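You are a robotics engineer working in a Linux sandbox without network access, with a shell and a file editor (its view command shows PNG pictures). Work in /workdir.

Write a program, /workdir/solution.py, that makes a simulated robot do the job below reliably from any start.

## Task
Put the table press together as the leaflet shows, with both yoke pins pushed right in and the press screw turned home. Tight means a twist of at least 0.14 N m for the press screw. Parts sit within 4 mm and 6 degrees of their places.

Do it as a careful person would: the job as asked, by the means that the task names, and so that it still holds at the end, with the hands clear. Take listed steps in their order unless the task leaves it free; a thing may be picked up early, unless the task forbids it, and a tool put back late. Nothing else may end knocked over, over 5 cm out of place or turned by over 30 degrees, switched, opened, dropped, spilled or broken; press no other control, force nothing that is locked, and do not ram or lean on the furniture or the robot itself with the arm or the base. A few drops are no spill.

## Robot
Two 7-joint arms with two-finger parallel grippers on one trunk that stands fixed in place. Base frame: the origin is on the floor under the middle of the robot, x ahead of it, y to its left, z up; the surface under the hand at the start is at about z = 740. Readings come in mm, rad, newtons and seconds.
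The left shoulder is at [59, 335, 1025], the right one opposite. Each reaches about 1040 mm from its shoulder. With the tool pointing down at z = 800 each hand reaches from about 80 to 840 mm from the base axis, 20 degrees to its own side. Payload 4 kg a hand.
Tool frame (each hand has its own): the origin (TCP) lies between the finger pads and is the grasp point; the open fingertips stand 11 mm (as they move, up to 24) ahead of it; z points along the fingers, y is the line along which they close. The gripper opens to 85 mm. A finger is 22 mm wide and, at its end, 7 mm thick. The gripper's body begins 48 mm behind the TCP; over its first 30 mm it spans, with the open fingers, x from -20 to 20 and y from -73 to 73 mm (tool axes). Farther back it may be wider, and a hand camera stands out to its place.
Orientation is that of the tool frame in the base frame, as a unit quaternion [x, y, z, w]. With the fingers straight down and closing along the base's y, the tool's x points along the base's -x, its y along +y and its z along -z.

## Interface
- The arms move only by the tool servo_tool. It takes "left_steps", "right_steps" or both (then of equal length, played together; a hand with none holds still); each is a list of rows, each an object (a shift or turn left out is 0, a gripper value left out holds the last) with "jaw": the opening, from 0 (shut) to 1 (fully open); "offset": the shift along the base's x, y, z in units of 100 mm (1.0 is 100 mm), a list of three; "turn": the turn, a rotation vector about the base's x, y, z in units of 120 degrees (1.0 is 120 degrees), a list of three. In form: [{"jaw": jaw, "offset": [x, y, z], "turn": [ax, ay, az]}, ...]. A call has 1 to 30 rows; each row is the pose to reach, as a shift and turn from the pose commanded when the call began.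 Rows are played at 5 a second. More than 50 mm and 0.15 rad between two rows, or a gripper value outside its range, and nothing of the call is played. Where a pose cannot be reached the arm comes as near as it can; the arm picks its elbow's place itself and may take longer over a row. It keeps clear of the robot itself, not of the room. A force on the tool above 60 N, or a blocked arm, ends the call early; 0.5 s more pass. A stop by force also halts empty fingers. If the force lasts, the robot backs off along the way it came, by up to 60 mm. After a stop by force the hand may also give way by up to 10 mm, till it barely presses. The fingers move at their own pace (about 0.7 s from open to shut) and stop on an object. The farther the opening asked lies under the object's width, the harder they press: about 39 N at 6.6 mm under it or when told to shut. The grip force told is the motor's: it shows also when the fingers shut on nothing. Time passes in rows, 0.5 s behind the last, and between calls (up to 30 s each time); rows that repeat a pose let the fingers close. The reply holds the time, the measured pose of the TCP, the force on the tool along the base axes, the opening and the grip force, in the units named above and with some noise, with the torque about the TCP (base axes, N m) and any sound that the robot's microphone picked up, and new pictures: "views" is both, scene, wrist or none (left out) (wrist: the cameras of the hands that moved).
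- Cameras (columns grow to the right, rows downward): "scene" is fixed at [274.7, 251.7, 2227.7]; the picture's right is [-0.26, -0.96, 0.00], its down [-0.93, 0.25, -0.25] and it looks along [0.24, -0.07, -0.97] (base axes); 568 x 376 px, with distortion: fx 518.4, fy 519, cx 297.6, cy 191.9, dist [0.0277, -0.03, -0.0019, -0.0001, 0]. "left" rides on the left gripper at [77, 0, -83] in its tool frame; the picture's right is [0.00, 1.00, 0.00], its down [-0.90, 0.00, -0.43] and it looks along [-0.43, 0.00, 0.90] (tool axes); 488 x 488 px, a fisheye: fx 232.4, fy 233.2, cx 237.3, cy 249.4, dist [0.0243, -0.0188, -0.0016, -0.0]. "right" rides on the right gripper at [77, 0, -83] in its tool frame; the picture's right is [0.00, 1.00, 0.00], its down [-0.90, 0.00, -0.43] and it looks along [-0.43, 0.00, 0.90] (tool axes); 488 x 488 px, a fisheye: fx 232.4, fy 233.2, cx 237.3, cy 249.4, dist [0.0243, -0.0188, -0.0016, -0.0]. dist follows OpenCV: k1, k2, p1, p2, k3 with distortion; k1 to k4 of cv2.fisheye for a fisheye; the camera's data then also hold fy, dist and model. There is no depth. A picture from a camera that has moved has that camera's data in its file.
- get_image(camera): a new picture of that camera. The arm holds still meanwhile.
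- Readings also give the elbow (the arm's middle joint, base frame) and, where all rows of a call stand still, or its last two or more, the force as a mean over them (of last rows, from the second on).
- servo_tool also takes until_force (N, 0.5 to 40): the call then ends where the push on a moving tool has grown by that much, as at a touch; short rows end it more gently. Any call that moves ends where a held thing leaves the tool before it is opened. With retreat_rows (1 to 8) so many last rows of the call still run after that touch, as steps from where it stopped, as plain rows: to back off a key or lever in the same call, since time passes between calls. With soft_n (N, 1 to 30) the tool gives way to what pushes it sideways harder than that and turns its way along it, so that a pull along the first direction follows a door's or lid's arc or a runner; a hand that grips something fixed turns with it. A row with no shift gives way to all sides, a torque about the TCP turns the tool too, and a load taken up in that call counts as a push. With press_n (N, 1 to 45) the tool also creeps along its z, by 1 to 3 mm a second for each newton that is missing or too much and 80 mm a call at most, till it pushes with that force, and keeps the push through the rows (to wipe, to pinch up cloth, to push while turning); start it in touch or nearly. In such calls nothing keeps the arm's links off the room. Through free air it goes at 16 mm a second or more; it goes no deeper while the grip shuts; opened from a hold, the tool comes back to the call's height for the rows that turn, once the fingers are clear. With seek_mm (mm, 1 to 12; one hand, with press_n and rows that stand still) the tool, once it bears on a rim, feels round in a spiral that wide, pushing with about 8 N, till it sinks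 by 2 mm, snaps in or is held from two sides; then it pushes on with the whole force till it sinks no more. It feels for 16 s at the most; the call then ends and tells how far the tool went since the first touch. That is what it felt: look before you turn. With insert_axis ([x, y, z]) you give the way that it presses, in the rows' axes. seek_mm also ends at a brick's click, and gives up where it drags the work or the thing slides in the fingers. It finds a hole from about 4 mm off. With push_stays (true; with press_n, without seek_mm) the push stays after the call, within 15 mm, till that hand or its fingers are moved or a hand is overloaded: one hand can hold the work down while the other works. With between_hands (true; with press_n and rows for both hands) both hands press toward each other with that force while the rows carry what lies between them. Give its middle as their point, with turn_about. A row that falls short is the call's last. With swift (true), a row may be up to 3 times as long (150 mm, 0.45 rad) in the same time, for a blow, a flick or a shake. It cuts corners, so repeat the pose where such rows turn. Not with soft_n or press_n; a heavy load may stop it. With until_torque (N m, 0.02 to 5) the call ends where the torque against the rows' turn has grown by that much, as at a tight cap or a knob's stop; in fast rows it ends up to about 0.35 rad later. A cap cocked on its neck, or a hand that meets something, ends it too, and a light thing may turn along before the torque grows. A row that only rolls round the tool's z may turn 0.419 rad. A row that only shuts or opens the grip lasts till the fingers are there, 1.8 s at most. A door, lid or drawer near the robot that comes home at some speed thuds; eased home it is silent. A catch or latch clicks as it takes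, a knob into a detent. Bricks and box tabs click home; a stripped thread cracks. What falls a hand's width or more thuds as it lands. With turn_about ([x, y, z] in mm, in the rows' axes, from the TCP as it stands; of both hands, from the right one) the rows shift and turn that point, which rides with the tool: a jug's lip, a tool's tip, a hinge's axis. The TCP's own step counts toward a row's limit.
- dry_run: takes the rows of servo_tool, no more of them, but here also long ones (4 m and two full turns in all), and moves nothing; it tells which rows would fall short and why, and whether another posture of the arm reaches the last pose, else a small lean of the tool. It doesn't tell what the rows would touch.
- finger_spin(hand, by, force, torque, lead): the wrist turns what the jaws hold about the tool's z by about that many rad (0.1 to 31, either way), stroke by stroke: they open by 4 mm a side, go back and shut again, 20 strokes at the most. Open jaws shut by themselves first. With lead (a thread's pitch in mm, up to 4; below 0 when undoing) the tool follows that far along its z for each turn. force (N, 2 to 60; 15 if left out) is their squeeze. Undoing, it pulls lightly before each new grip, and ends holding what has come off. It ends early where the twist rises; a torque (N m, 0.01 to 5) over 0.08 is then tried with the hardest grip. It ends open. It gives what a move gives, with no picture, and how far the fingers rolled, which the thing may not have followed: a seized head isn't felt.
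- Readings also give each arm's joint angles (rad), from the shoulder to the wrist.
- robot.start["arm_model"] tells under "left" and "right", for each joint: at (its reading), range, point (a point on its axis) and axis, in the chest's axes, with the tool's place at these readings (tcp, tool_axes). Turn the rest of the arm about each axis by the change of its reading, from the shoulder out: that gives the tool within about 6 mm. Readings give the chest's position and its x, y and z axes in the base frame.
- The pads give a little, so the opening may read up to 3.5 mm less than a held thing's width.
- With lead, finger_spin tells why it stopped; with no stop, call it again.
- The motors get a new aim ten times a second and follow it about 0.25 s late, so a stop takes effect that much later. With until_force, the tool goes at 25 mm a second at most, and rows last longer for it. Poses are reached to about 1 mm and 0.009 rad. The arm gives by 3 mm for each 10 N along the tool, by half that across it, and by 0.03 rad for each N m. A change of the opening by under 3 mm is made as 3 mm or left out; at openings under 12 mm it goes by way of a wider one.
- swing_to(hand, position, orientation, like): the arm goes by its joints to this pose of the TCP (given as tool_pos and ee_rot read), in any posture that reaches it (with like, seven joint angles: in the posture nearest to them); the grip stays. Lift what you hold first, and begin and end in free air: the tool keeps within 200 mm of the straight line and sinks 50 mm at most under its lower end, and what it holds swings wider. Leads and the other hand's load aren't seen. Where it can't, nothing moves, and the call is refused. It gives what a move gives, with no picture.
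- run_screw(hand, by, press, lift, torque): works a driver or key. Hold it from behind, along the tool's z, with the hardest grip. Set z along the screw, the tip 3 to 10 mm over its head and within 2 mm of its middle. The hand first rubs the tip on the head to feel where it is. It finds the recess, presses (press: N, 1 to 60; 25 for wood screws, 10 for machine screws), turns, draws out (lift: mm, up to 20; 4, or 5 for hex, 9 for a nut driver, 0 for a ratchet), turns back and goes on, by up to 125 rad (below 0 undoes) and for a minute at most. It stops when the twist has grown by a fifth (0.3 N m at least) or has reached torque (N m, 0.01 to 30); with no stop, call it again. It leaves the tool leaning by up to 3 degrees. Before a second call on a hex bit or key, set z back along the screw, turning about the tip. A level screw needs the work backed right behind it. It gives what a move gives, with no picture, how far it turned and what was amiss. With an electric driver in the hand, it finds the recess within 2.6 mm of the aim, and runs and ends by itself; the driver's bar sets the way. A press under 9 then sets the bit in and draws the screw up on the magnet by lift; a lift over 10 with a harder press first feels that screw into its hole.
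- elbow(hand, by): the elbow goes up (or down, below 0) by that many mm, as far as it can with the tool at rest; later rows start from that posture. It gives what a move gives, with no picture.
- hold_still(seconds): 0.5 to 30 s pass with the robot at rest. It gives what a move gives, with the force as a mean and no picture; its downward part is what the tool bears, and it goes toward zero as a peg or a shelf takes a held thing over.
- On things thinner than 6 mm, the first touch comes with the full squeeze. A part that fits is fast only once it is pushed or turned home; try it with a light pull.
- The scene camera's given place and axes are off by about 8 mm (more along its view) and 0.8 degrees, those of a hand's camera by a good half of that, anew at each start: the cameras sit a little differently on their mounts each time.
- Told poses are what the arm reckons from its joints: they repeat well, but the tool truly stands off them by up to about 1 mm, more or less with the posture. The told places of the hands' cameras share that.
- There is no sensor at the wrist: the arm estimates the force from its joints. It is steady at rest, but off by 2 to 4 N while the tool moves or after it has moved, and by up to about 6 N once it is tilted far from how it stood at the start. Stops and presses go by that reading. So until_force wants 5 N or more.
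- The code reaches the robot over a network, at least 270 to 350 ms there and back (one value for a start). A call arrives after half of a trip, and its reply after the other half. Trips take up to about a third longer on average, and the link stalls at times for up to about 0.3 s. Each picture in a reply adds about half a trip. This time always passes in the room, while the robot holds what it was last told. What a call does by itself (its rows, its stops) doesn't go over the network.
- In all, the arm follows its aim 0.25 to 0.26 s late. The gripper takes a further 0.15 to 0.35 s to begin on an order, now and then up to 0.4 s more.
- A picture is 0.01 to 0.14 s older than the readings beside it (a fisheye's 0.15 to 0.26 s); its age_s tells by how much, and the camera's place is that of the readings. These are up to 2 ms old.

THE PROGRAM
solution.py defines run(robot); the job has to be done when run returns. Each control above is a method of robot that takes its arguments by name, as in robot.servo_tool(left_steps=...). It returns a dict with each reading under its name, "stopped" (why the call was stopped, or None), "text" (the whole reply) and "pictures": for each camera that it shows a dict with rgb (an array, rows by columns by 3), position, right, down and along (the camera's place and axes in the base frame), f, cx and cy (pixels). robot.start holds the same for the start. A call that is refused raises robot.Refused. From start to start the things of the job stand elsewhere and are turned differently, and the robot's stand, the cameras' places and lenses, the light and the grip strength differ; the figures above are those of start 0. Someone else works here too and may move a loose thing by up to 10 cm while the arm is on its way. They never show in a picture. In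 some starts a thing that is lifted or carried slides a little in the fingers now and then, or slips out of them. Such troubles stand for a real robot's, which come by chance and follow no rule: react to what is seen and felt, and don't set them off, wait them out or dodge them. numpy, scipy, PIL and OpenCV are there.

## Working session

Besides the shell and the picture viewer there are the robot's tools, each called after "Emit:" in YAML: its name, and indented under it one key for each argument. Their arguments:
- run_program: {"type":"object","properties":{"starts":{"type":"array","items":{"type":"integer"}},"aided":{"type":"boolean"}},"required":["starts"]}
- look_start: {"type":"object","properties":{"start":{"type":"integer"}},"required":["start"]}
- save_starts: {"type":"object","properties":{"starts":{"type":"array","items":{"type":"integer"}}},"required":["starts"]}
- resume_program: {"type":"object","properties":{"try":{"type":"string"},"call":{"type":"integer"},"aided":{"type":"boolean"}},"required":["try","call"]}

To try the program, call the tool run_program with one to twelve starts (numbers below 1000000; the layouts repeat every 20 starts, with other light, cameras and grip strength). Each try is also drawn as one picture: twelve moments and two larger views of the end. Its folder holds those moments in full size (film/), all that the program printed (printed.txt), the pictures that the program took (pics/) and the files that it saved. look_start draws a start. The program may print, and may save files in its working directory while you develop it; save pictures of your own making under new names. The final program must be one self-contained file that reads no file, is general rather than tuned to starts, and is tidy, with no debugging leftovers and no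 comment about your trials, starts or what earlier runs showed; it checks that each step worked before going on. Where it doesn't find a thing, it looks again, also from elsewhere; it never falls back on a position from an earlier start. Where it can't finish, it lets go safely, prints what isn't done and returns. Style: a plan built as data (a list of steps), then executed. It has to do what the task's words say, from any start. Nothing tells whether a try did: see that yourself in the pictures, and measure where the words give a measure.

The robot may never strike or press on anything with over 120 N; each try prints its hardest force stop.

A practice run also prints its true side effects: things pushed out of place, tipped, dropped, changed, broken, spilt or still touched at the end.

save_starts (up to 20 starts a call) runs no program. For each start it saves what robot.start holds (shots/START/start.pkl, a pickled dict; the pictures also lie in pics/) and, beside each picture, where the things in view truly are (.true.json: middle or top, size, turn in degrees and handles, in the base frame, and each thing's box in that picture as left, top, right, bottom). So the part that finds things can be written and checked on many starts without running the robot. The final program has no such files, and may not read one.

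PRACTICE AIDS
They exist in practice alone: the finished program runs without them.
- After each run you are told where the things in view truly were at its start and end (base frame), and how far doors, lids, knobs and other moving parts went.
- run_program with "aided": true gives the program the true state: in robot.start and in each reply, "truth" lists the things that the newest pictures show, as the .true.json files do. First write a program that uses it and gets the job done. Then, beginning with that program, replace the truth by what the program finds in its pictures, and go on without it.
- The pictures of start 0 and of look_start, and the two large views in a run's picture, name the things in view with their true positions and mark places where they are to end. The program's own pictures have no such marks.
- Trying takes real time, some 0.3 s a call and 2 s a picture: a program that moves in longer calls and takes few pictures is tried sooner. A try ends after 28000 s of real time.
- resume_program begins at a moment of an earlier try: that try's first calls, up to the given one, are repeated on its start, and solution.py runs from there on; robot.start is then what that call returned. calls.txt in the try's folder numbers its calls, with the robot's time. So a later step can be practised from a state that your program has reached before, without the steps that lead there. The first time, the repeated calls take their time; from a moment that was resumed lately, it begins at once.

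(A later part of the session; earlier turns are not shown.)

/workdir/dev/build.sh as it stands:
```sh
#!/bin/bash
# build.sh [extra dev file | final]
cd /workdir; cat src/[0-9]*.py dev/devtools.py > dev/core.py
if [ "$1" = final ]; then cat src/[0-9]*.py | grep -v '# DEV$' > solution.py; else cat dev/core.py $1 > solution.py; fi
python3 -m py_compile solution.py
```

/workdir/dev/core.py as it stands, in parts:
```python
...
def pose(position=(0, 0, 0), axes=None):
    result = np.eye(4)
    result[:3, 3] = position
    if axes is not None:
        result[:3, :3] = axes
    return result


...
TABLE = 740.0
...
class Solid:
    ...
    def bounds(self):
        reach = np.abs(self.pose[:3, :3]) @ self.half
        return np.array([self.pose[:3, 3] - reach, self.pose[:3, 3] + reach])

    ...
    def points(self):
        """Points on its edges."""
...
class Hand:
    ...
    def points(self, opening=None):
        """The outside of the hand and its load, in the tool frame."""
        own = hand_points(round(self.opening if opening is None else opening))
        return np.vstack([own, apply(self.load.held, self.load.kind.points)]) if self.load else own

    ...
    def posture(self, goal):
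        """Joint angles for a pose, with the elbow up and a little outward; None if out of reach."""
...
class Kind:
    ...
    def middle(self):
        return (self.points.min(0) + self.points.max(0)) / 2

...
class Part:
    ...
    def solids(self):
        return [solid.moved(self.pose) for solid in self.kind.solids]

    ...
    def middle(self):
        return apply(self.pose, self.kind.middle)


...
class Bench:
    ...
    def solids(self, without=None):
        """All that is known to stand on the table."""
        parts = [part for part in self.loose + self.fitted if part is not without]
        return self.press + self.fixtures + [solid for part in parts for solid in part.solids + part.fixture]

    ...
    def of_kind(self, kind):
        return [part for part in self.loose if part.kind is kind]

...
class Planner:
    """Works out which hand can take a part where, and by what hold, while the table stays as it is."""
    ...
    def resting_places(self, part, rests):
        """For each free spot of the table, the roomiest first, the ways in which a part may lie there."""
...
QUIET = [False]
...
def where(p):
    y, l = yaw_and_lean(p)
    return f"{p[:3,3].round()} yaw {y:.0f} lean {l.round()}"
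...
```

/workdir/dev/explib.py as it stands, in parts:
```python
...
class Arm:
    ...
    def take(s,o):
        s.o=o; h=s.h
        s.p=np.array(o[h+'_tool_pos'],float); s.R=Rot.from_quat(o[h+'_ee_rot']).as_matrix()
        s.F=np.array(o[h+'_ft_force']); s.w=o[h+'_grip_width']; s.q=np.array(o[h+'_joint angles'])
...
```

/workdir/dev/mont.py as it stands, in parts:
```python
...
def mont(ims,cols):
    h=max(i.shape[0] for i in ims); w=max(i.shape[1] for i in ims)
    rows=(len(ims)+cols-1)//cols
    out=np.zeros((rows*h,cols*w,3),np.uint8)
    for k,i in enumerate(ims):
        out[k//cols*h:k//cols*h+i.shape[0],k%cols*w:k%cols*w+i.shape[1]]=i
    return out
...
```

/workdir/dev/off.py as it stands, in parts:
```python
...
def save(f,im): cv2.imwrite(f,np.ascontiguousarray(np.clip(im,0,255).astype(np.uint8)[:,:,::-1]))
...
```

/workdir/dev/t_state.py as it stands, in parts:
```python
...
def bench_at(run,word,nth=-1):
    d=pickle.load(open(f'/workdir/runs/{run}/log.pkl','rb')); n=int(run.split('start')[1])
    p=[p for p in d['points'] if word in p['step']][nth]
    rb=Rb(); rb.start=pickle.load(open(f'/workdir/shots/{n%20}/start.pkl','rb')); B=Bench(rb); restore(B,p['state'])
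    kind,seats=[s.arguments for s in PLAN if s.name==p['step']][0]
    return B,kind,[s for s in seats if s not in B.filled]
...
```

```bash
cd /workdir && cat src/75_jobs.py src/80_fit.py
```

```text
# ---------------------------------------------------------------- choosing a grip

SPARE_TABLE = ((-90.0, 230.0), (-480.0, 480.0))     # about the base


@dataclass(eq=False)
class Seat:
    """Where a part is to go, in the frame of the press base."""
    home: np.ndarray
    turns: list                 # the turns of the part that suit as well
    way: np.ndarray             # the direction in which it goes in
    depth: float = 0.0          # from the mouth to home
    hover: float = 35.0         # how far before the mouth it is brought
    pitch: float = 1.5          # between the places that are tried at the mouth
    push: float = 10.0          # N
    buttons: tuple = ()         # where a fingertip meets the part once it is right in

    def out(self, base, distance):
        """The shift that draws a part so far out of home."""
        return shift(*(base[:3, :3] @ self.way * -distance))


@dataclass
class Job:
    part: Part
    seat: Seat
    hand: Hand
    hold: Hold
    take: np.ndarray            # the part's turn for picking it up, among its like ones
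    put: np.ndarray             # and for putting it in
    cost: float

    @property
    def grip(self):
        return self.part.pose @ self.take @ self.hold.tool

    @property
    def home(self):
        return self.hand.base @ self.seat.home @ self.put

    @property
    def hover(self):
        return self.seat.out(self.hand.base, self.seat.depth + self.seat.hover) @ self.home

    def workable(self, bench, joints):
        """Whether the arm can carry the part to its seat from these joint angles over the part."""
        points = np.vstack([hand_points(round(self.hold.width)), apply(inverse(self.hold.tool), self.part.kind.points)])
        return self.hand.route(shift(z=50) @ self.grip, joints, self.hover @ self.hold.tool,
                               bench.solids(self.part) + [TABLE_TOP], points, TRAVEL_STEP) is not None


def backed_off(tool, share=1.0):
    """The pose from which open fingers come to a grip, and to which they leave it."""
    return tool @ shift(z=-50 * share)


def effort(hand, hold, tools, solids, support):
    """How awkward it is for an open hand to pass through these poses; infinite if it cannot."""
    if any(hand.chain.strain(tool) > 0 for tool in tools):
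        return np.inf
    if clearance(apply(tools[0], hand_points(round(hold.width))), support, 2.0) < 0.5:
        return np.inf
    points, room = hand_points(round(hold.opening)), 10.0
    if clearance(apply(tools[0], points), support, 2.0) < 0.7:
        return np.inf
    for tool in tools:
        room = clearance(apply(tool, points), solids, room)
        if room < 2.5:
            return np.inf
    lean = angle_between(tools[0][:3, 2], -Z)
    return hand.awkwardness(tools[0]) + 0.3 * lean + 0.004 * lean ** 2 + 60 / (room - 1.5)


class Planner:
    """Works out which hand can take a part where, and by what hold, while the table stays as it is."""

    def __init__(self, bench):
        self.bench = bench
        self.around, self.take, self.put = map(functools.cache, (self.surroundings, self.best_take, self.best_put))

    def surroundings(self, part):
        """What the fingers keep clear of when they take a part, and what they may come close to as it lies on it."""
        solids = self.bench.solids(without=part)
        return (part.solids + [solid for solid in solids if solid.bounds[1, 2] >= part.middle[2]],
                part.fixture + [solid for solid in solids if solid.bounds[1, 2] < part.middle[2]] + [TABLE_TOP])

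    def staleness(self, hand, tool):
        """What has been tried before, and has not worked, is less likely to."""
        return 40 * sum(other is hand and np.less(gap(tool, tried), 15).all() for other, tried in self.bench.tried)

    def best_take(self, part, hand, hold):
        options, (solids, support) = [(np.inf, 0)], self.around(part)
        for k, like in enumerate(part.kind.alike):
            tool = part.pose @ like @ hold.tool
            if angle_between(tool[:3, 2], -Z) < 56:
                tools = [tool, backed_off(tool, 0.4), backed_off(tool)]
                options.append((effort(hand, hold, tools, solids, support) + self.staleness(hand, tool), k))
        return min(options)

    def best_put(self, seat, hand, hold):
        options, solids = [(np.inf, 0)], self.bench.solids()
        for k, like in enumerate(seat.turns):
            tool = hand.base @ seat.home @ like @ hold.tool
            if angle_between(tool[:3, 2], -Z) < (95 if seat.depth else 72):
                tools = [tool, backed_off(tool), *(seat.out(hand.base, d) @ tool for d in (seat.depth, seat.depth + seat.hover))]
                options.append((effort(hand, hold, tools, solids, [TABLE_TOP]) + self.staleness(hand, tool), k))
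        return min(options)

    def choose(self, parts, seats, usable_holds):
        """Shares out the seats among the parts, each with a hand and a hold, and tells which to do first."""
        ways = [way for way in itertools.product(self.bench.hands, usable_holds)
                if any(self.take(part, *way)[0] < np.inf for part in parts)]
        if not ways or not seats:
            return None
        takes = np.array([[self.take(part, *way) for way in ways] for part in parts])
        puts = np.array([[self.put(seat, *way) for way in ways] for seat in seats])
        takes[..., 0] += [[hold.cost + 0.02 * length((part.middle - hand.chain.shoulder)[:2]) for hand, hold in ways]
                          for part in parts]

        def urgency(choice):
            hand, hold = ways[choice[2]]
            return hold.cost >= 100, hand is self.bench.busy, parts[choice[0]].middle[0]

        while True:
            costs = takes[:, None, :, 0] + puts[None, :, :, 0]
            pairs = zip(*linear_sum_assignment(costs.min(-1).clip(None, 1e5)))
            choices = [(i, j, costs[i, j].argmin()) for i, j in pairs if costs[i, j].min() < np.inf]
            if not choices:
                return None
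            i, j, k = max(choices, key=urgency)
            take, put = parts[i].kind.alike[int(takes[i, k, 1])], seats[j].turns[int(puts[j, k, 1])]
            job = Job(parts[i], seats[j], *ways[k], take, put, costs[i, j, k])
            joints = job.hand.posture(job.grip)
            if joints is None:
                takes[i, k, 0] = np.inf
            elif job.hand.posture(job.home @ job.hold.tool) is None or not job.workable(self.bench, joints):
                puts[j, k, 0] = np.inf
            else:
                return job

    def resting_places(self, part, rests):
        """For each free spot of the table, the roomiest first, the ways in which a part may lie there."""
        kind, base = part.kind, self.bench.base
        lyings = [rest @ shift(*-kind.middle) for rest in rests]
        lyings = [shift(z=TABLE - apply(lying, kind.points)[:, 2].min()) @ lying for lying in lyings]
        grid = level_grid(*(np.array(SPARE_TABLE) + base[:2, 3:]), TABLE + 5, 10.0)
        room = np.min([solid.distance(grid.reshape(-1, 3)) for solid in self.bench.solids(part)], 0).reshape(grid.shape[:2])
        room -= max(np.linalg.norm(apply(lying, kind.points)[:, :2], axis=1).max() for lying in lyings)
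        merit = np.where(room > 20, room.clip(None, 70) - 0.1 * np.linalg.norm(grid - base[:3, 3], axis=-1), -np.inf)
        for score, spot, _ in peaks([(0, merit)], grid, 8, 110):
            if score > -np.inf:
                yield [Seat(inverse(base) @ shift(*spot[:2]) @ spin @ lying, kind.alike, -Z)
                       for spin in spins(45) for lying in lyings]

    def detours(self, part, seats, stops):
        """Jobs that set a part down so that it can go on to one of these seats, with so many stops on the table."""
        kind = part.kind
        for places in self.resting_places(part, kind.rests[:1] if stops == 1 else kind.rests[1:3]):
            while job := self.choose([part], places, kind.holds + kind.rough_holds):
                places.remove(job.seat)
                lying = Part(kind, job.home)
                onward = self.choose([lying], seats, kind.holds) if stops == 1 else next(self.detours(lying, seats, 1), None)
                if onward:
                    yield replace(job, cost=job.cost + onward.cost)

    def job_for(self, parts, seats):
        """A job that brings one of these parts to a seat, or a step nearer; None if there is none."""
        job = self.choose(parts, seats, parts[0].kind.holds)
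        for (stops, choice), part in itertools.product(((1, 8), (2, 2)), parts):
            if job is None and len(part.kind.rests) >= stops:
                job = min(itertools.islice(self.detours(part, seats, stops), choice), key=lambda way: way.cost, default=None)
        return job

    def next_job(self, kind, seats):
        """Parts that lie about come before those that still stand in their fixtures."""
        for in_fixture in (False, True):
            parts = [part for part in self.bench.of_kind(kind) if bool(part.fixture) == in_fixture]
            if job := parts and self.job_for(parts, seats):
                trace("JOB" if job.seat in seats else "DETOUR", kind.name, job.hand.name, "cost", round(job.cost), round(job.hold.cost), "w", job.hold.width, "take", where(job.grip), "put", where(job.home @ job.hold.tool))  # DEV
                return job
        raise Failed(f"no hand can bring the {kind.name} to its place")


# ---------------------------------------------------------------- picking up and putting in

FEELING_STEP = 2.2              # mm a row
PROUD = 2.5                     # how far a part may stand out of its place under the fingertips


@dataclass
class Load:
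    """A part in the fingers."""
    kind: Kind
    held: np.ndarray            # its pose in the tool frame
    width: float
    hold: Hold
    origin: Part                # as it was picked up


def give_up_on(bench, part, reason):
    """Forgets where a part was thought to be and looks for it afresh."""
    bench.forget(part)
    bench.look_around(part.middle, [part.kind])
    raise Failed(reason)


def pick_up(bench, job):
    hand, hold, part, kind = bench.use(job.hand), job.hold, job.part, job.part.kind
    TAG[0] = "pre " + kind.name  # DEV
    bench.travel(hand, backed_off(job.grip), hold.opening)
    if not job.workable(bench, hand.joints):
        hand.unwind(hand.pose, hand.points())
        bench.travel(hand, backed_off(job.grip))
    fit = refit([hand.look()], kind, part.pose, (3, 3, 0, 0, 0, 2), bench.solids(part) + part.fixture, pose(part.middle),
                reaches=(7, 4, 2.5, 1.5))
    note("pre", fit, part.pose)  # DEV
    if fit.share < 0.3:
        give_up_on(bench, part, f"the {kind.name} is not where it was")
    origin = Part(kind, fit.pose @ job.take, part.fixture)
    tool = origin.pose @ hold.tool
    hand.move(backed_off(tool, 0.6), tool, step=12, until_force=10)
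    trace("  at", (inverse(tool) @ hand.pose)[:3, 3], hand.force)  # DEV
    if gap(hand.pose, tool)[0] < 4:
        hand.set_opening(0)
    if abs(hand.opening - hold.width) > 3.5:
        width = hand.opening
        hand.set_opening(hold.opening)
        hand.move(backed_off(tool))
        give_up_on(bench, part, f"the fingers missed the {kind.name}: they stood {width} mm apart")
    bench.forget(part)
    drift = inverse(hand.pose) @ tool
    hand.load = Load(kind, shift(drift[0, 3], 0, drift[2, 3]) @ inverse(hold.tool), hand.opening, hold, origin)
    lift_out(bench, hand, origin)


def lift_out(bench, hand, part):
    """Draws a part out from under the pan of the base, if it lies there, and up out of what holds it."""
    points = part.points - bench.base[:3, 3]
    under_pan = PAN_RADIUS + 6 - np.linalg.norm(points[points[:, 2] < PAN_UNDERSIDE, :2], axis=1).min(initial=np.inf)
    aside = max(0.0, under_pan) * unit(points.mean(0) * (1, 1, 0))
    steps = [4 * Z, aside + 5 * Z, aside + max(bench.sunk(part) + 8, 25) * Z]
    if hand.move(*(shift(*step) @ hand.pose for step in steps), step=6, until_force=25):
        let_go(hand)
        bench.leads.append(part.middle)
        raise Failed(f"the {part.kind.name} is stuck")


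def look_at_load(hand, view, way, thorough):
    """Notes how a part sits in the fingers. A thorough look allows for its having slid or swivelled far."""
    load = hand.load
    pads, way = shift(z=fingertip(load.width) - 12), way @ view.tool[:3, :3]
    # The foot of a stave is hard to make out, so only a thorough look heeds it.
    unheeded = [box(load.held, 15, 8, -102, -72)] if load.kind is STAVE and not thorough else []
    fits = []
    for slide, swivel in itertools.product((0, 4, 8), sorted(range(-20, 21, 5), key=abs)) if thorough else [(0, 0)]:
        axes = shift(*slide * (Z - way * way[2])) @ pads @ turn(Y, swivel)
        fit = refit([view], load.kind, axes @ inverse(pads) @ load.held, (2, 0.3, 1.5, 0.3, load.kind.swivel, 0.4),
                    unheeded, axes, carried=True, reaches=(7, 4, 2.5, 1.5))
        fits.append((fit.weight * (0.7 if fits else 1), fit))
    fit = max(fits, key=lambda pair: pair[0])[1]
    note("held", fit, load.held)  # DEV
    if fit.share > 0.45:
        load.held = fit.pose


def look_at_base(bench, hand, view):
    """The base as this picture shows it, which takes out the arm's small errors in this posture."""
    solids = [solid for part in bench.fitted + [Part(hand.load.kind, hand.pose @ hand.load.held)] for solid in part.solids]
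    screens = [solid.grown(2).moved(inverse(hand.base)) for solid in solids]
    fit = fit_outline([view], lambda eye: unhidden(eye, FLOOR_OUTLINE, screens), hand.base, (2, 2, 2, 0.5, 0.5, 0.5), bright_red)
    note("base", fit, hand.base)  # DEV
    return fit.pose if fit.share > 0.4 and fit.count > 40 else hand.base


def spiral(pitch, count):
    """So many points of a honeycomb, from its middle outward."""
    points = [pitch * np.array([i + j / 2, j * 0.866]) for i, j in itertools.product(range(-6, 7), repeat=2)]
    return sorted(points, key=lambda p: (round(length(p), 1), heading(p)))[:count]


def feel_in(hand, seat, home, count):
    """Tries at the mouth, here and there, till the part goes in. Returns whether it did.

    A part that has slid in the fingers meets the rim early or late; depths count from where it was felt.
    """
    across, load = frame((0, 0, 0), X + Y, hand.base[:3, :3] @ seat.way)[:3, :3], hand.load

    def tool_at(offset, depth):
        return shift(*(across @ (*offset, depth - seat.depth))) @ home @ inverse(load.held)

    def depth_now():
        return seat.depth + (hand.at - tool_at((0, 0), seat.depth)[:3, 3]) @ across[:, 2]

    def on_to(depth):
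        return shift(*(across[:, 2] * (depth - depth_now()))) @ hand.pose

    rim = 0.0
    hand.move(tool_at((0, 0), -seat.hover), step=25)
    for offset in spiral(seat.pitch, count):
        hand.move(tool_at(offset, min(rim - 4, -20)), step=25)
        hand.move(tool_at(offset, rim + 8), step=FEELING_STEP, until_force=6)
        first = depth_now()  # DEV
        if depth_now() < rim + 5:
            rim = depth_now() - 1.5
            trace(f"  peck {offset} {first:.1f}")  # DEV
        else:
            hand.move(on_to(rim + seat.depth + 4), step=3, until_force=seat.push, soft_n=3)
            trace(f"  peck {offset} {first:.1f} then {depth_now():.1f}/{seat.depth:.1f}", hand.force, (inverse(home) @ hand.pose @ hand.load.held)[:3, 3])  # DEV
            if depth_now() > rim + seat.depth / 2 + 2:
                return True
        hand.move(on_to(min(rim - 4, -20)), step=8)
    hand.move(on_to(min(rim, 0) - seat.hover), step=10)
    load.held = shift(*(-rim * across[:, 2] @ hand.pose[:3, :3])) @ load.held
    return False


def let_go(hand):
    """Opens the fingers and draws them off. Returns the part where it was left."""
    load, hand.load = hand.load, None
    part = Part(load.kind, hand.pose @ load.held)
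    hand.set_opening(load.hold.opening - 2)
    hand.move(backed_off(hand.pose), step=15)
    return part


def put_in(bench, job):
    hand, seat = job.hand, job.seat
    for attempt, count in enumerate((7, 19, 19)):
        home = job.home
        TAG[0] = "held " + job.part.kind.name  # DEV
        bench.travel(hand, job.hover @ inverse(hand.load.held))
        view = hand.look()
        trace('  hover', hand.force, hand.reply[hand.name + '_grasp_force'], hand.opening, hand.joints)  # DEV
        look_at_load(hand, view, hand.base[:3, :3] @ seat.way, thorough=attempt > 0)
        if job.part.kind is STAVE:
            home[:2, 3] = apply(look_at_base(bench, hand, view), seat.home[:3, 3] * (1, 1, 0))[:2]
        if feel_in(hand, seat, home, count):
            let_go(hand)
            return
    raise Failed(f"the {job.part.kind.name} does not go into its place")


def put_down(bench, hand, goal):
    """Sets a load down, on the table or in what held it before, and notes how it lies."""
    seat = Seat(inverse(hand.base) @ goal.pose, [HERE], -Z, bench.sunk(goal), push=8.0)
    bench.travel(hand, seat.out(hand.base, seat.depth + seat.hover) @ goal.pose @ inverse(hand.load.held))
    if seat.depth < 15 or not feel_in(hand, seat, goal.pose, 19):
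        hand.move(shift(z=-5) @ goal.pose @ inverse(hand.load.held), step=FEELING_STEP, until_force=6)
    trace("  down", (inverse(goal.pose) @ hand.pose @ hand.load.held)[:3, 3], hand.force)  # DEV
    part = let_go(hand)
    if not bench.examine(part):
        bench.leads.append(part.middle)


def press(hand, button, way):
    """Pushes with the shut fingertips where a part should be. Returns how far it stands out; below -4 if it is not there."""
    axes = hand.eased(pose(button - fingertip(0) * hand.pose[:3, 2], hand.pose[:3, :3]))[:3, :3]
    corners = lattice((-11, 11), (-7, 7), (fingertip(0),))[:, :3] @ axes.T
    touch = pose(button - corners[corners @ way > (corners @ way).max() - 1.5].mean(0), axes)
    ready = shift(*(-25 * way)) @ touch
    hand.move(backed_off(ready, 0.5), opening=0, rest=1)
    if not hand.move(ready, step=5, until_force=12):
        hand.move(shift(*(5 * way)) @ touch, step=3, rest=2, until_force=40)
    proud = (touch[:3, 3] - hand.at) @ way
    trace(f"  press {proud:.1f}", hand.force)  # DEV
    hand.move(ready, backed_off(ready, 0.5), step=15)
    return proud


def press_home(bench, job):
    """Pushes a part right in, and feels that it is there and no longer stands out."""
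    hand, seat = job.hand, job.seat
    for button in seat.buttons:
        proud = press(hand, apply(hand.base, button), hand.base[:3, :3] @ seat.way)
        if abs(proud) > PROUD:
            bench.leads.append(apply(job.home, job.part.kind.middle))
            raise Failed(f"the {job.part.kind.name} is felt {proud:.1f} mm off its place")


def fit_part(bench, kind, seats):
    """Brings one part of this kind into one of these seats, by way of the table if no single grip will do."""
    seats = [seat for seat in seats if seat not in bench.filled]
    for _ in range(4):
        bench.search(kind)
        job = Planner(bench).next_job(kind, seats)
        bench.tried += [(job.hand, job.grip), (job.hand, job.home @ job.hold.tool)]
        pick_up(bench, job)
        if job.seat in seats:
            put_in(bench, job)
            press_home(bench, job)
            bench.fitted.append(Part(kind, job.home))
            bench.filled.add(job.seat)
            return
        put_down(bench, job.hand, Part(kind, job.home))
    raise Failed(f"the {kind.name} does not come to lie so that it can be put in")
```

```bash
cd /workdir && cat src/85_screw.py src/90_plan.py dev/devtools.py dev/inject.py dev/t_state.py
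```

```text
# ---------------------------------------------------------------- turning the screw

NUT_TOP = TABLE + 207.0
SCREW_TOP = NUT_TOP + SCREW_LENGTH - SHAFT_LENGTH       # once it is home
THREAD_LENGTH = 9.0
TIGHT = 0.3                     # N m, twice what is asked for


def look_for_screw(bench):
    """Looks closely at the screw, which is hard to tell from afar."""
    bench.search(SCREW)
    TAG[0] = "around screw"  # DEV
    bench.look_around(bench.of_kind(SCREW)[0].middle, [BLOCK, SCREW])
    bench.search(SCREW)


def twist(hand):
    hand.call("hold_still", seconds=1.0)
    return hand.moment[2]


def spin(hand, centre, angle, step=ROW_TURN - 0.5, **options):
    """Turns the upright hand about a point, clockwise as seen from above."""
    yaw = yaw_and_lean(hand.pose)[0]
    angles = np.linspace(0, angle, int(np.ceil(abs(angle) / step)) + 1)[1:]
    return hand.play([tool_pose(centre, yaw - a) for a in angles], **options)


def grip_hub(hand, centre):
    """Shuts the fingers on the hub, with the tommy bar between them."""
    for _ in range(3):
        hand.set_opening(0)
        if abs(hand.opening - 2 * HUB_RADIUS) < 3:
            return
        trace("  grip", hand.opening)  # DEV
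        hand.set_opening(FULL_OPENING)
        spin(hand, centre, -70 if hand.side * hand.joints[6] > -0.7 else 70)
    raise Failed("the fingers find no hold on the screw")


def tighten(hand, centre):
    """Turns on slowly till the twist is high, and lets go. Returns the twist that the screw bore."""
    if twist(hand) < 2 * TIGHT:
        if not spin(hand, centre, 50, 2, until_torque=TIGHT + 0.2):
            trace("    tighten free")  # DEV
            return 0.0
        spin(hand, centre, 2, 1)
    borne = twist(hand)
    hand.set_opening(FULL_OPENING)
    free = twist(hand)
    trace(f"    tighten {where(hand.pose)} {borne:.2f} open {free:.2f}")  # DEV
    return borne - free


def turn_till_tight(hand, centre):
    """Turns the screw by its hub, a quarter turn at a time. Returns whether it came tight."""
    for _ in range(45):
        if hand.side * hand.joints[6] > 0.4:
            hand.set_opening(FULL_OPENING)
            spin(hand, centre, -180)
        if hand.opening > 3 * HUB_RADIUS:
            grip_hub(hand, centre)
        stopped = spin(hand, (*centre[:2], hand.at[2]), 90, press_n=6, until_torque=TIGHT)
        trace(f"  stroke {hand.opening} {where(hand.pose)} now {hand.moment[2]:.2f}", hand.force, hand.joints[6], str(stopped)[:20])  # DEV
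        if (stopped or hand.opening > 2 * HUB_RADIUS + 2) and tighten(hand, (*centre[:2], hand.at[2])) > TIGHT:
            return True
    return False


def turn_home(bench):
    """Turns the screw till it is tight, and feels that its hub is down on the nut."""
    screw = bench.fitted[-1]
    hand = bench.use(bench.nearer(screw.middle))
    top = np.array([*hand.base[:2, 3], SCREW_TOP])
    wound_back = heading(hand.outward(top)) + hand.side * 165 + 45
    TAG[0] = "turn"  # DEV
    bench.travel(hand, tool_pose(top + 60 * Z, wound_back + wrap(heading(screw.pose[:3, 0]) - wound_back, 180)), FULL_OPENING)
    try:
        hand.move(shift(z=-56) @ hand.pose, step=12, until_force=10)
        tight = turn_till_tight(hand, top + 4 * Z)
    finally:
        hand.set_opening(FULL_OPENING)
        hand.move(raised(hand.pose, SCREW_TOP + 65), step=15)
    if not tight:
        raise Failed("the screw does not come tight")
    proud = press(hand, top, -Z)
    if abs(proud) > PROUD:
        raise Failed(f"the screw is felt {proud:.1f} mm off its place")


# ---------------------------------------------------------------- the plan

def upright(height):
    return shift(z=height - FLOOR_TOP)


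SLOT_DEPTH, PIN_HOLE = 21.6, TABLE + 46.0
STAVE_TOP = FLOOR_TOP - SLOT_DEPTH + STAVE_LENGTH
HOOP_TOP = STAVE_TOP + 3.3

SLOTS = [Seat(spin @ shift(y=SLOT_RADIUS) @ upright(STAVE_TOP), spins(180), -Z, SLOT_DEPTH, hover=90, pitch=1.4,
              buttons=[apply(spin @ upright(STAVE_TOP), SLOT_RADIUS * Y)]) for spin in spins(30)]
ON_STAVES = [Seat(upright(HOOP_TOP), spins(30), -Z, 16, hover=30, pitch=3.0,
                  buttons=[apply(upright(HOOP_TOP), side * HOOP_MIDDLE * Y) for side in (1, -1)])]
ON_FLOOR = [Seat(HERE, spins(15), -Z, HOOP_TOP - FLOOR_TOP, hover=25, pitch=2.5, buttons=[PLATE_HEIGHT * Z])]
SOCKETS = [Seat(upright(NUT_TOP), spins(180), -Z, SOCKET_TOP + YOKE_HEIGHT - NUT_TOP, hover=25, pitch=1.8, push=12,
                buttons=[apply(upright(NUT_TOP), 30 * Y)])]
PIN_HOLES = [Seat(upright(PIN_HOLE) @ frame((-SOCKET_HALF[0], side * SOCKET_Y, 0), Z, X), spins(10), X, PIN_LENGTH,
                  hover=20, pitch=1.3, push=15,
                  buttons=[apply(upright(PIN_HOLE - 4), (-SOCKET_HALF[0] - HANDLE_LENGTH, side * SOCKET_Y, 0))])
             for side in (1, -1)]
NUT = [Seat(upright(NUT_TOP - 22), spins(15), -Z, 22, hover=25, pitch=1.3, push=8,
            buttons=[apply(upright(SCREW_TOP + THREAD_LENGTH), (0, 0, 0))])]


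@dataclass
class Step:
    name: str
    action: Callable
    arguments: tuple = ()
    tries: int = 7


PLAN = [
    Step("find the base", find_base, tries=2),
    Step("look over the table", survey, tries=2),
    *[Step(f"stand stave {n} in a slot", fit_part, (STAVE, SLOTS)) for n in range(1, 13)],
    Step("put the hoop over the staves", fit_part, (HOOP, ON_STAVES)),
    Step("put the pressing plate inside", fit_part, (PLATE, ON_FLOOR)),
    Step("stand the yoke in its sockets", fit_part, (YOKE, SOCKETS)),
    *[Step(f"push pin {n} right in", fit_part, (PIN, PIN_HOLES)) for n in (1, 2)],
    Step("look closely at the press screw", look_for_screw, tries=3),
    Step("put the press screw into the nut", fit_part, (SCREW, NUT)),
    Step("turn the press screw home", turn_home, tries=3),
]


def free_hands(bench):
    """Sets down what a hand still holds, or notes where it was lost."""
    for hand in bench.hands:
        try:
            if hand.load and hand.opening > hand.load.width - 5:
                put_down(bench, hand, hand.load.origin)
        except (Failed, bench.robot.Refused) as trouble:
            print(f"freeing the {hand.name} hand: {trouble}")
        if hand.load:
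            load, hand.load = hand.load, None
            trace("SLIP", load.kind.name, where(hand.pose), "from", load.origin.middle)  # DEV
            bench.leads += [apply(hand.pose @ load.held, load.kind.middle), bench.base[:3, 3]]
            hand.set_opening(load.hold.opening)


def carry_out(bench, step):
    for _ in range(step.tries):
        try:
            trace("STEP", step.name, round(bench.busy.reply["t"]), "call", CALLS[0]); checkpoint(bench, step)  # DEV
            step.action(bench, *step.arguments)
            return True
        except (Failed, bench.robot.Refused) as trouble:
            print(f"{step.name}: {trouble}")
            trace("TROUBLE", step.name, trouble)  # DEV
            free_hands(bench)
    return False


def run(robot):
    bench = Bench(robot)
    done = sum(1 for _ in itertools.takewhile(lambda step: carry_out(bench, step), PLAN))
    for hand in bench.hands:
        try:
            bench.park(hand)
        except (Failed, robot.Refused) as trouble:
            print(f"parking the {hand.name} hand: {trouble}")
    print("not done: " + "; ".join(step.name for step in PLAN[done:]) if PLAN[done:] else "the press is assembled")


# ---------------------------------------------------------------- DEV
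import pickle, time, traceback
np.set_printoptions(suppress=True, precision=2, linewidth=250)
LOG, TAG, CALLS, POINTS = [], ["start"], [0], []
_trace = open("trace.txt", "w") if __name__ != "core" else None
QUIET = [False]
def trace(*a):
    if not QUIET[0]: print(*a, file=_trace, flush=True)
_look = Hand.look
def _logged(self):
    v = _look(self)
    pic = self.reply["pictures"][self.name]
    LOG.append(dict(tag=TAG[0], hand=self.name, pic={k: pic[k] for k in pic if k != "rgb"}, rgb=np.asarray(pic["rgb"], np.uint8), tool=self.pose, w=self.opening,
                    t=self.reply["t"], truth={}, q=self.joints))
    return v
Hand.look = _logged
def note(what, fit, guess):
    d = inverse(guess) @ fit.pose
    LOG[-1]["truth"][what] = (guess, fit.pose)
    trace(f"  {what} #{len(LOG) - 1} {fit.share:.2f} {fit.count}", d[:3, 3].round(1), np.degrees(rotvec(d[:3, :3])).round(1))
ALL_SEATS = SLOTS + ON_STAVES + ON_FLOOR + SOCKETS + PIN_HOLES + NUT
def state(bench):
    S = lambda ss: [(s.pose, s.half, s.round) for s in ss]
    P = lambda ps: [(p.kind.name, p.pose, S(p.fixture)) for p in ps]
    return dict(hands={h.name: dict(offset=h.mount.offset, balance=h.mount.balance, base=h.base) for h in bench.hands}, base=bench.base,
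                loose=P(bench.loose), fitted=P(bench.fitted), fixtures=S(bench.fixtures), filled=[ALL_SEATS.index(s) for s in bench.filled], busy=bench.busy.name, leads=bench.leads[:])
def restore(bench, s):
    S = lambda ss: [Solid(*x) for x in ss]
    K = {k.name: k for k in COUNTS}
    P = lambda ps: [Part(K[n], p, S(f)) for n, p, f in ps]
    for h in bench.hands:
        d = s["hands"][h.name]; h.mount.offset, h.mount.balance, h.base = d["offset"], d["balance"], d["base"]
    bench.base = s["base"]; bench.press = [solid.moved(bench.base) for solid in BASE_SOLIDS + LEAFLET]
    bench.loose, bench.fitted, bench.fixtures = P(s["loose"]), P(s["fitted"]), S(s["fixtures"])
    bench.filled = {ALL_SEATS[i] for i in s["filled"]}; bench.busy = getattr(bench, s["busy"]); bench.yoke_seen = True; bench.leads = list(s.get("leads", []))
BENCH = []
def checkpoint(bench, step):
    BENCH[:] = [bench]
    POINTS.append(dict(step=step.name, call=CALLS[0], state=state(bench)))
def where(p):
    y, l = yaw_and_lean(p)
    return f"{p[:3,3].round()} yaw {y:.0f} lean {l.round()}"
class Counting:
    def __init__(self, robot): self._r = robot; self.start = robot.start; self.Refused = robot.Refused
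    def __getattr__(self, name):
        f = getattr(self._r, name)
        def call(**k):
            CALLS[0] += 1
            r = f(**k)
            if r["stopped"] and "asked" not in r["stopped"]: trace("   STOP", name, r["stopped"][:200])
            for line in r["text"].split("\n"):
                if "sound" in line or "hear" in line or "microphone" in line: trace("   SOUND", line[:200])
            return r
        return call
_run = run
RESUME, SKIP, EXTRA = None, (), None
def run(robot):
    global PLAN
    t0 = time.time()
    PLAN = [s for s in PLAN if not any(w in s.name for w in SKIP)]
    if RESUME:
        CALLS[0] = RESUME["call"]
        PLAN = [Step("restore", lambda b: restore(b, RESUME["state"]))] + PLAN[[s.name for s in PLAN].index(RESUME["step"]):]
    if EXTRA: PLAN.append(Step("extra", EXTRA, tries=1))
    try:
        _run(Counting(robot))
    except Exception:
        traceback.print_exc(); trace("CRASH", traceback.format_exc()[-600:])
    trace("END real", round(time.time() - t0), "cpu", round(time.process_time()))
    pickle.dump(dict(log=LOG, hands=state(BENCH[0])["hands"], points=POINTS, end=state(BENCH[0])), open("log.pkl", "wb"))


# ---- dev harness: let go of some parts in mid-carry, and go on after a step that fails
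DROP_ODDS = {"stave": 1.0, "hoop": 0.5, "pressing plate": 0.4, "pin": 1.0, "press screw": 0.4}
_rng, _todo, _count = [None], {}, {}
_travel = Hand.travel
def _dropping(self, goal, solids, opening=None):
    if _rng[0] is None:
        r = _rng[0] = np.random.default_rng(int(abs(self.robot.start["left_tool_pos"][0] * 1000 + self.robot.start["pictures"]["left"]["f"] * 1000)))
        for name, p in DROP_ODDS.items():
            if r.random() < p: _todo[name] = int(r.integers({"stave": 12, "pin": 2}.get(name, 1)))
        trace("DROPS", _todo)
    if self.load and not hasattr(self.load, "counted"):
        self.load.counted = True; name = self.load.kind.name
        _count[name] = _count.get(name, -1) + 1
        if _todo.get(name) == _count[name]:
            path = self.route(self.pose, self.joints, goal, solids, self.points(), CARRY_STEP)
            if path:
                self.play(path[:int(_rng[0].integers(1, len(path) + 1))])
                trace("INJECT", name, where(self.pose))
                self.set_opening(self.load.width + 14)
                self.set_opening(0)
    return _travel(self, goal, solids, opening)
Hand.travel = _dropping
_carry_out = carry_out
def carry_out(bench, step):
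    ok = _carry_out(bench, step)
    if not ok:
        trace("GAVEUP", step.name); print("GAVE UP", step.name); bench.leads = []
        if step.arguments and step.arguments[0] is not YOKE and step.arguments[0] is not SCREW:
            COUNTS[step.arguments[0]] -= 1
            return True
    return ok
"t_state.py run:word[:nth] ... : the planner on a saved state (the last one of the step by default)"
import sys; sys.path.insert(0,'/workdir/dev')
from off import *
class Rb: pass
def bench_at(run,word,nth=-1):
    d=pickle.load(open(f'/workdir/runs/{run}/log.pkl','rb')); n=int(run.split('start')[1])
    p=[p for p in d['points'] if word in p['step']][nth]
    rb=Rb(); rb.start=pickle.load(open(f'/workdir/shots/{n%20}/start.pkl','rb')); B=Bench(rb); restore(B,p['state'])
    kind,seats=[s.arguments for s in PLAN if s.name==p['step']][0]
    return B,kind,[s for s in seats if s not in B.filled]
def say(j,seats):
    return f"{'direct' if j.seat in seats else 'detour'} {j.hand.name[0]} c{j.cost:.0f} h{j.hold.cost:.0f} w{j.hold.width:.0f} {where(j.grip)} -> {where(j.home@j.hold.tool)}" if j else 'NONE'
if __name__=='__main__':
  QUIET[0]=True
  for a in sys.argv[1:]:
    a=a.split(':'); B,kind,seats=bench_at(a[0],a[1],*map(int,a[2:]))
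    for part in B.of_kind(kind):
        P=Planner(B); t=time.time(); j=P.job_for([part],seats)
        n=[sum(P.take(part,h,o)[0]<np.inf for o in hs) for h in B.hands for hs in (kind.holds,kind.rough_holds)]
        print(a[0],kind.name,(part.middle-B.base[:3,3]*(1,1,0)).round(),'base',B.base[:2,3].round(),'axis',part.pose[:3,2],'takes',n,f'{time.time()-t:.0f}s',say(j,seats),flush=True)
```

```bash
cd /workdir && dev/build.sh && cat dev/off.py && grep -n "screw" runs/023_start76/trace.txt | cut -c1-220 | head -30 && export OMP_NUM_THREADS=1 && timeout 500 python3 dev/t_state.py "023_start76:the nut"
```

```text
import sys; sys.path.insert(0,'/workdir/dev')
from core import *
import core, pickle, time
from mont import mont
np.set_printoptions(suppress=True,precision=2,linewidth=200)
def save(f,im): cv2.imwrite(f,np.ascontiguousarray(np.clip(im,0,255).astype(np.uint8)[:,:,::-1]))
def oldlog(f,M=None):
    M=M or {'left':Mount(),'right':Mount()}; out=[]
    for e in pickle.load(open(f,'rb')):
        v=View(e['pic'],pose(e['p'],e['R']),e['w'],M[e['hand']]); v.name=e['name']; v.hand=e['hand']; out.append(v)
    return out,M
def draw(view,items,k=3,box=None,g=.8):
    "items: list of (pose, model or outline)"
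    im=cv2.resize(255*(view.rgb/255)**g,None,fx=k,fy=k,interpolation=cv2.INTER_CUBIC).clip(0,255).astype(np.uint8); allp=[]
    for i,(p,m) in enumerate(items):
        o=m(apply(inverse(p),view.eye)) if callable(m) else m
        P=apply(p,o[:,:3]); uv=view.project(P); ok=view.shows(P); allp.append(uv)
        for q,s in zip(uv,ok): cv2.circle(im,tuple(int(round(16*((a+.5)*k-.5))) for a in q),20,[(0,255,0),(0,255,255),(255,255,0)][i%3] if s else (255,0,255),-1,cv2.LINE_AA,4)
    if box:
        c=np.vstack(allp); c=((c.min(0)+c.max(0))/2*k).astype(int); h=box*k//2; im=np.pad(im,((h,h),(h,h),(0,0))); c=np.clip(c,0,488*k-1); im=im[c[1]:c[1]+2*h,c[0]:c[0]+2*h]
    return im
def load(run):
    "views of a dev run, all with the final calibration"
    d=pickle.load(open(f'/workdir/runs/{run}/log.pkl','rb'))
    M={h:Mount(d['hands'][h]['offset'],d['hands'][h]['balance']) for h in d['hands']}; out=[]
    for e in d['log']:
        v=View(dict(e['pic'],rgb=e['rgb']),e['tool'],e['w'],M[e['hand']]); v.name=e['tag']; v.hand=e['hand']; v.truth=e['truth']; v.t=e['t']; v.q=e['q']; out.append(v)
    return out,d['hands']
def sheet(vs,f,cols=5,k=.7):
    save(f,mont([cv2.resize(v.rgb,None,fx=k,fy=k,interpolation=cv2.INTER_AREA if k<1 else cv2.INTER_CUBIC).clip(0,255).astype(np.uint8) for v in vs],cols))
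import glob, json
SURVEYS={int(d.split('start')[1])%20:d.split('/')[-1] for d in sorted(glob.glob('/workdir/runs/00[789]_*')) if 'start33' not in d}
def truth(layout,name):
    d=json.load(open(f'/workdir/shots/{layout%20}/pics/000_scene.true.json'))
    return [t for t in d['things'] if t['name']==name]
20:     screw 0.40/0.58 [ 739. -214.  753.] 0.29/0.37 [548.  52. 753.] 0.24/0.44 [764. 124. 742.]U
21:  found press screw [ 739. -214.  753.] [-0.23 -0.97  0.  ]
219:STEP look closely at the press screw 1134 call 453
222:     screw 0.52/0.53 [ 740. -214.  753.] 0.31/0.29 [ 722. -214.  742.]U 0.25/0.32 [ 667. -102.  742.]U
223:  found press screw [ 740. -214.  753.] [-0.22 -0.98 -0.01]
224:STEP put the press screw into the nut 1186 call 461
225:TROUBLE put the press screw into the nut no hand can bring the press screw to its place
226:STEP put the press screw into the nut 1186 call 461
227:TROUBLE put the press screw into the nut no hand can bring the press screw to its place
228:STEP put the press screw into the nut 1186 call 461
229:TROUBLE put the press screw into the nut no hand can bring the press screw to its place
230:STEP put the press screw into the nut 1186 call 461
231:TROUBLE put the press screw into the nut no hand can bring the press screw to its place
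232:STEP put the press screw into the nut 1186 call 461
233:TROUBLE put the press screw into the nut no hand can bring the press screw to its place
234:STEP put the press screw into the nut 1186 call 461
235:TROUBLE put the press screw into the nut no hand can bring the press screw to its place
236:STEP put the press screw into the nut 1186 call 461
237:TROUBLE put the press screw into the nut no hand can bring the press screw to its place
238:GAVEUP put the press screw into the nut
023_start76 press screw [ 242. -372.  752.] base [489. 119.] axis [-0.22 -0.98 -0.01] takes [0, 0, 0, 8] 0s NONE
```

```bash
cd /workdir && cat > dev/topdown.py <<'EOF'
import sys; sys.path.insert(0,'/workdir/dev')
from t_state import *
def top(B,centre,R=130,k=2.0,extra=(),pts=()):
    "top view, x up, y left"
    n=int(2*R*k); im=np.full((n,n,3),235,np.uint8)
    def px(P): P=np.atleast_2d(P); return np.column_stack([(centre[1]-P[:,1]+R)*k,(centre[0]-P[:,0]+R)*k]).astype(np.int32)
    def poly(s,col,fill):
        h=cv2.convexHull(px(s.points()))
        (cv2.fillConvexPoly(im,h,col) if fill else cv2.polylines(im,[h],True,col,1))
    for s in sorted(B.solids(),key=lambda s:s.bounds[1,2]):
        z=s.bounds[1,2]-TABLE; g=int(max(60,220-z*1.2)); poly(s,(g,g,min(255,g+30)),True); poly(s,(0,0,0),False)
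    for p in B.loose:
        for s in p.solids: poly(s,(200,0,0),False)
    for s in extra: poly(s,(0,150,0),False)
    for P in pts:
        for q in px(P): cv2.circle(im,tuple(int(a) for a in q),1,(0,120,255),-1)
    return im
CASES=["023_start76:the nut","023_start81:the nut","023_start76:pin 2","023_start93:pin 2","023_start81:pin 2","022_start64:pin 2"]
if __name__=='__main__':
    QUIET[0]=True; ims=[]
    for a in sys.argv[1:] or CASES:
        a=a.split(':'); B,kind,seats=bench_at(a[0],a[1],*map(int,a[2:]))
        for part in B.of_kind(kind):
            im=top(B,part.middle); cv2.putText(im,f"{a[0]} {kind.name} {part.middle.round()}",(5,15),0,.5,(0,0,0)); ims.append(im)
    save('/workdir/v/top.png',mont(ims,3))
EOF
export OMP_NUM_THREADS=1; python3 dev/topdown.py
```

```text
(no output)
```

View /workdir/v/top.png

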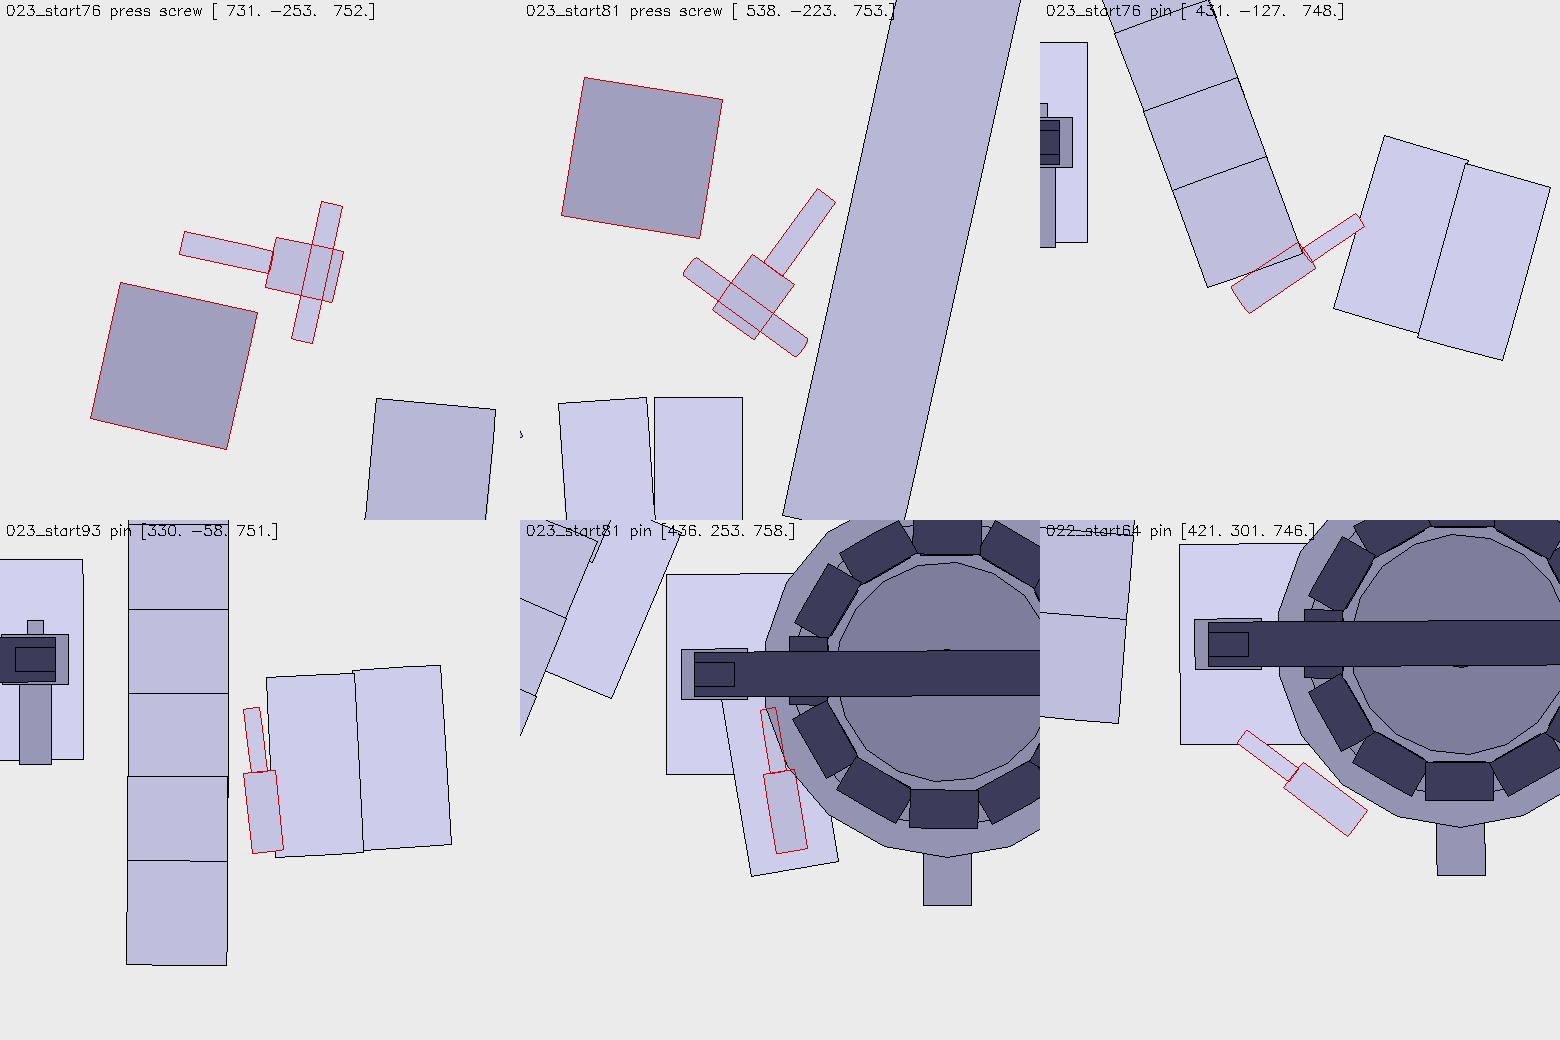

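```bash
cd /workdir && cat > /tmp/a.py <<'EOF'
import sys; sys.path.insert(0,'/workdir/dev')
from t_state import *
B,kind,seats=bench_at("023_start76","the nut"); part=B.of_kind(kind)[0]; P=Planner(B); h=B.right
for o in kind.rough_holds:
    c,k=P.take(part,h,o)
    if c<np.inf:
        g=part.pose@kind.alike[k]@o.tool; print(round(c),o.width,where(g),h.posture(g))
for places in P.resting_places(part,kind.rests[:1]):
    print((B.base@places[0].home)[:3,3].round(),[[round(min(999,P.put(s,h,o)[0])) for s in places] for o in kind.rough_holds if P.take(part,h,o)[0]<np.inf][:3])
EOF
OMP_NUM_THREADS=1 python3 /tmp/a.py
```

```text
24 11.0 [ 752. -288.  766.] yaw 168 lean [-0.  0.] [ 0.01  1.22 -0.16  0.66  0.15  1.27 -0.33]
24 11.0 [ 752. -288.  770.] yaw 168 lean [-0.  0.] [ 0.01  1.22 -0.16  0.66  0.15  1.27 -0.33]
43 11.0 [ 752. -288.  766.] yaw -12 lean [-0.  0.] [-0.11  1.29 -0.66  0.65  0.64  1.33  2.64]
43 11.0 [ 752. -288.  770.] yaw -12 lean [-0.  0.] [-0.11  1.28 -0.66  0.65  0.64  1.34  2.65]
43 11.0 [ 752. -288.  766.] yaw -12 lean [-0.  0.] [-0.11  1.29 -0.66  0.65  0.64  1.33  2.64]
43 11.0 [ 752. -288.  770.] yaw -12 lean [-0.  0.] [-0.11  1.28 -0.66  0.65  0.64  1.34  2.65]
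24 11.0 [ 752. -288.  766.] yaw 168 lean [-0.  0.] [ 0.01  1.22 -0.16  0.66  0.15  1.27 -0.33]
24 11.0 [ 752. -288.  770.] yaw 168 lean [-0.  0.] [ 0.01  1.22 -0.16  0.66  0.15  1.27 -0.33]
[679. 229. 753.] [[999, 999, 999, 999, 999, 999, 999, 999], [999, 999, 999, 999, 999, 999, 999, 999], [999, 999, 999, 999, 999, 999, 999, 999]]
[549. 499. 753.] [[999, 999, 999, 999, 999, 999, 999, 999], [999, 999, 999, 999, 999, 999, 999, 999], [999, 999, 999, 999, 999, 999, 999, 999]]
[439. 509. 753.] [[999, 999, 999, 999, 999, 999, 999, 999], [999, 999, 999, 999, 999, 999, 999, 999], [999, 999, 999, 999, 999, 999, 999, 999]]
[669. 479. 753.] [[999, 999, 999, 999, 999, 999, 999, 999], [999, 999, 999, 999, 999, 999, 999, 999], [999, 999, 999, 999, 999, 999, 999, 999]]
[619. 589. 753.] [[999, 999, 999, 999, 999, 999, 999, 999], [999, 999, 999, 999, 999, 999, 999, 999], [999, 999, 999, 999, 999, 999, 999, 999]]
[489. 609. 753.] [[999, 999, 999, 999, 999, 999, 999, 999], [999, 999, 999, 999, 999, 999, 999, 999], [999, 999, 999, 999, 999, 999, 999, 999]]
[699. 339. 753.] [[999, 999, 999, 999, 999, 999, 999, 999], [999, 999, 999, 999, 999, 999, 999, 999], [999, 999, 999, 999, 999, 999, 999, 999]]
[709. 119. 753.] [[999, 999, 999, 999, 999, 999, 999, 999], [999, 999, 999, 999, 999, 999, 999, 999], [999, 999, 999, 999, 999, 999, 999, 999]]
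```

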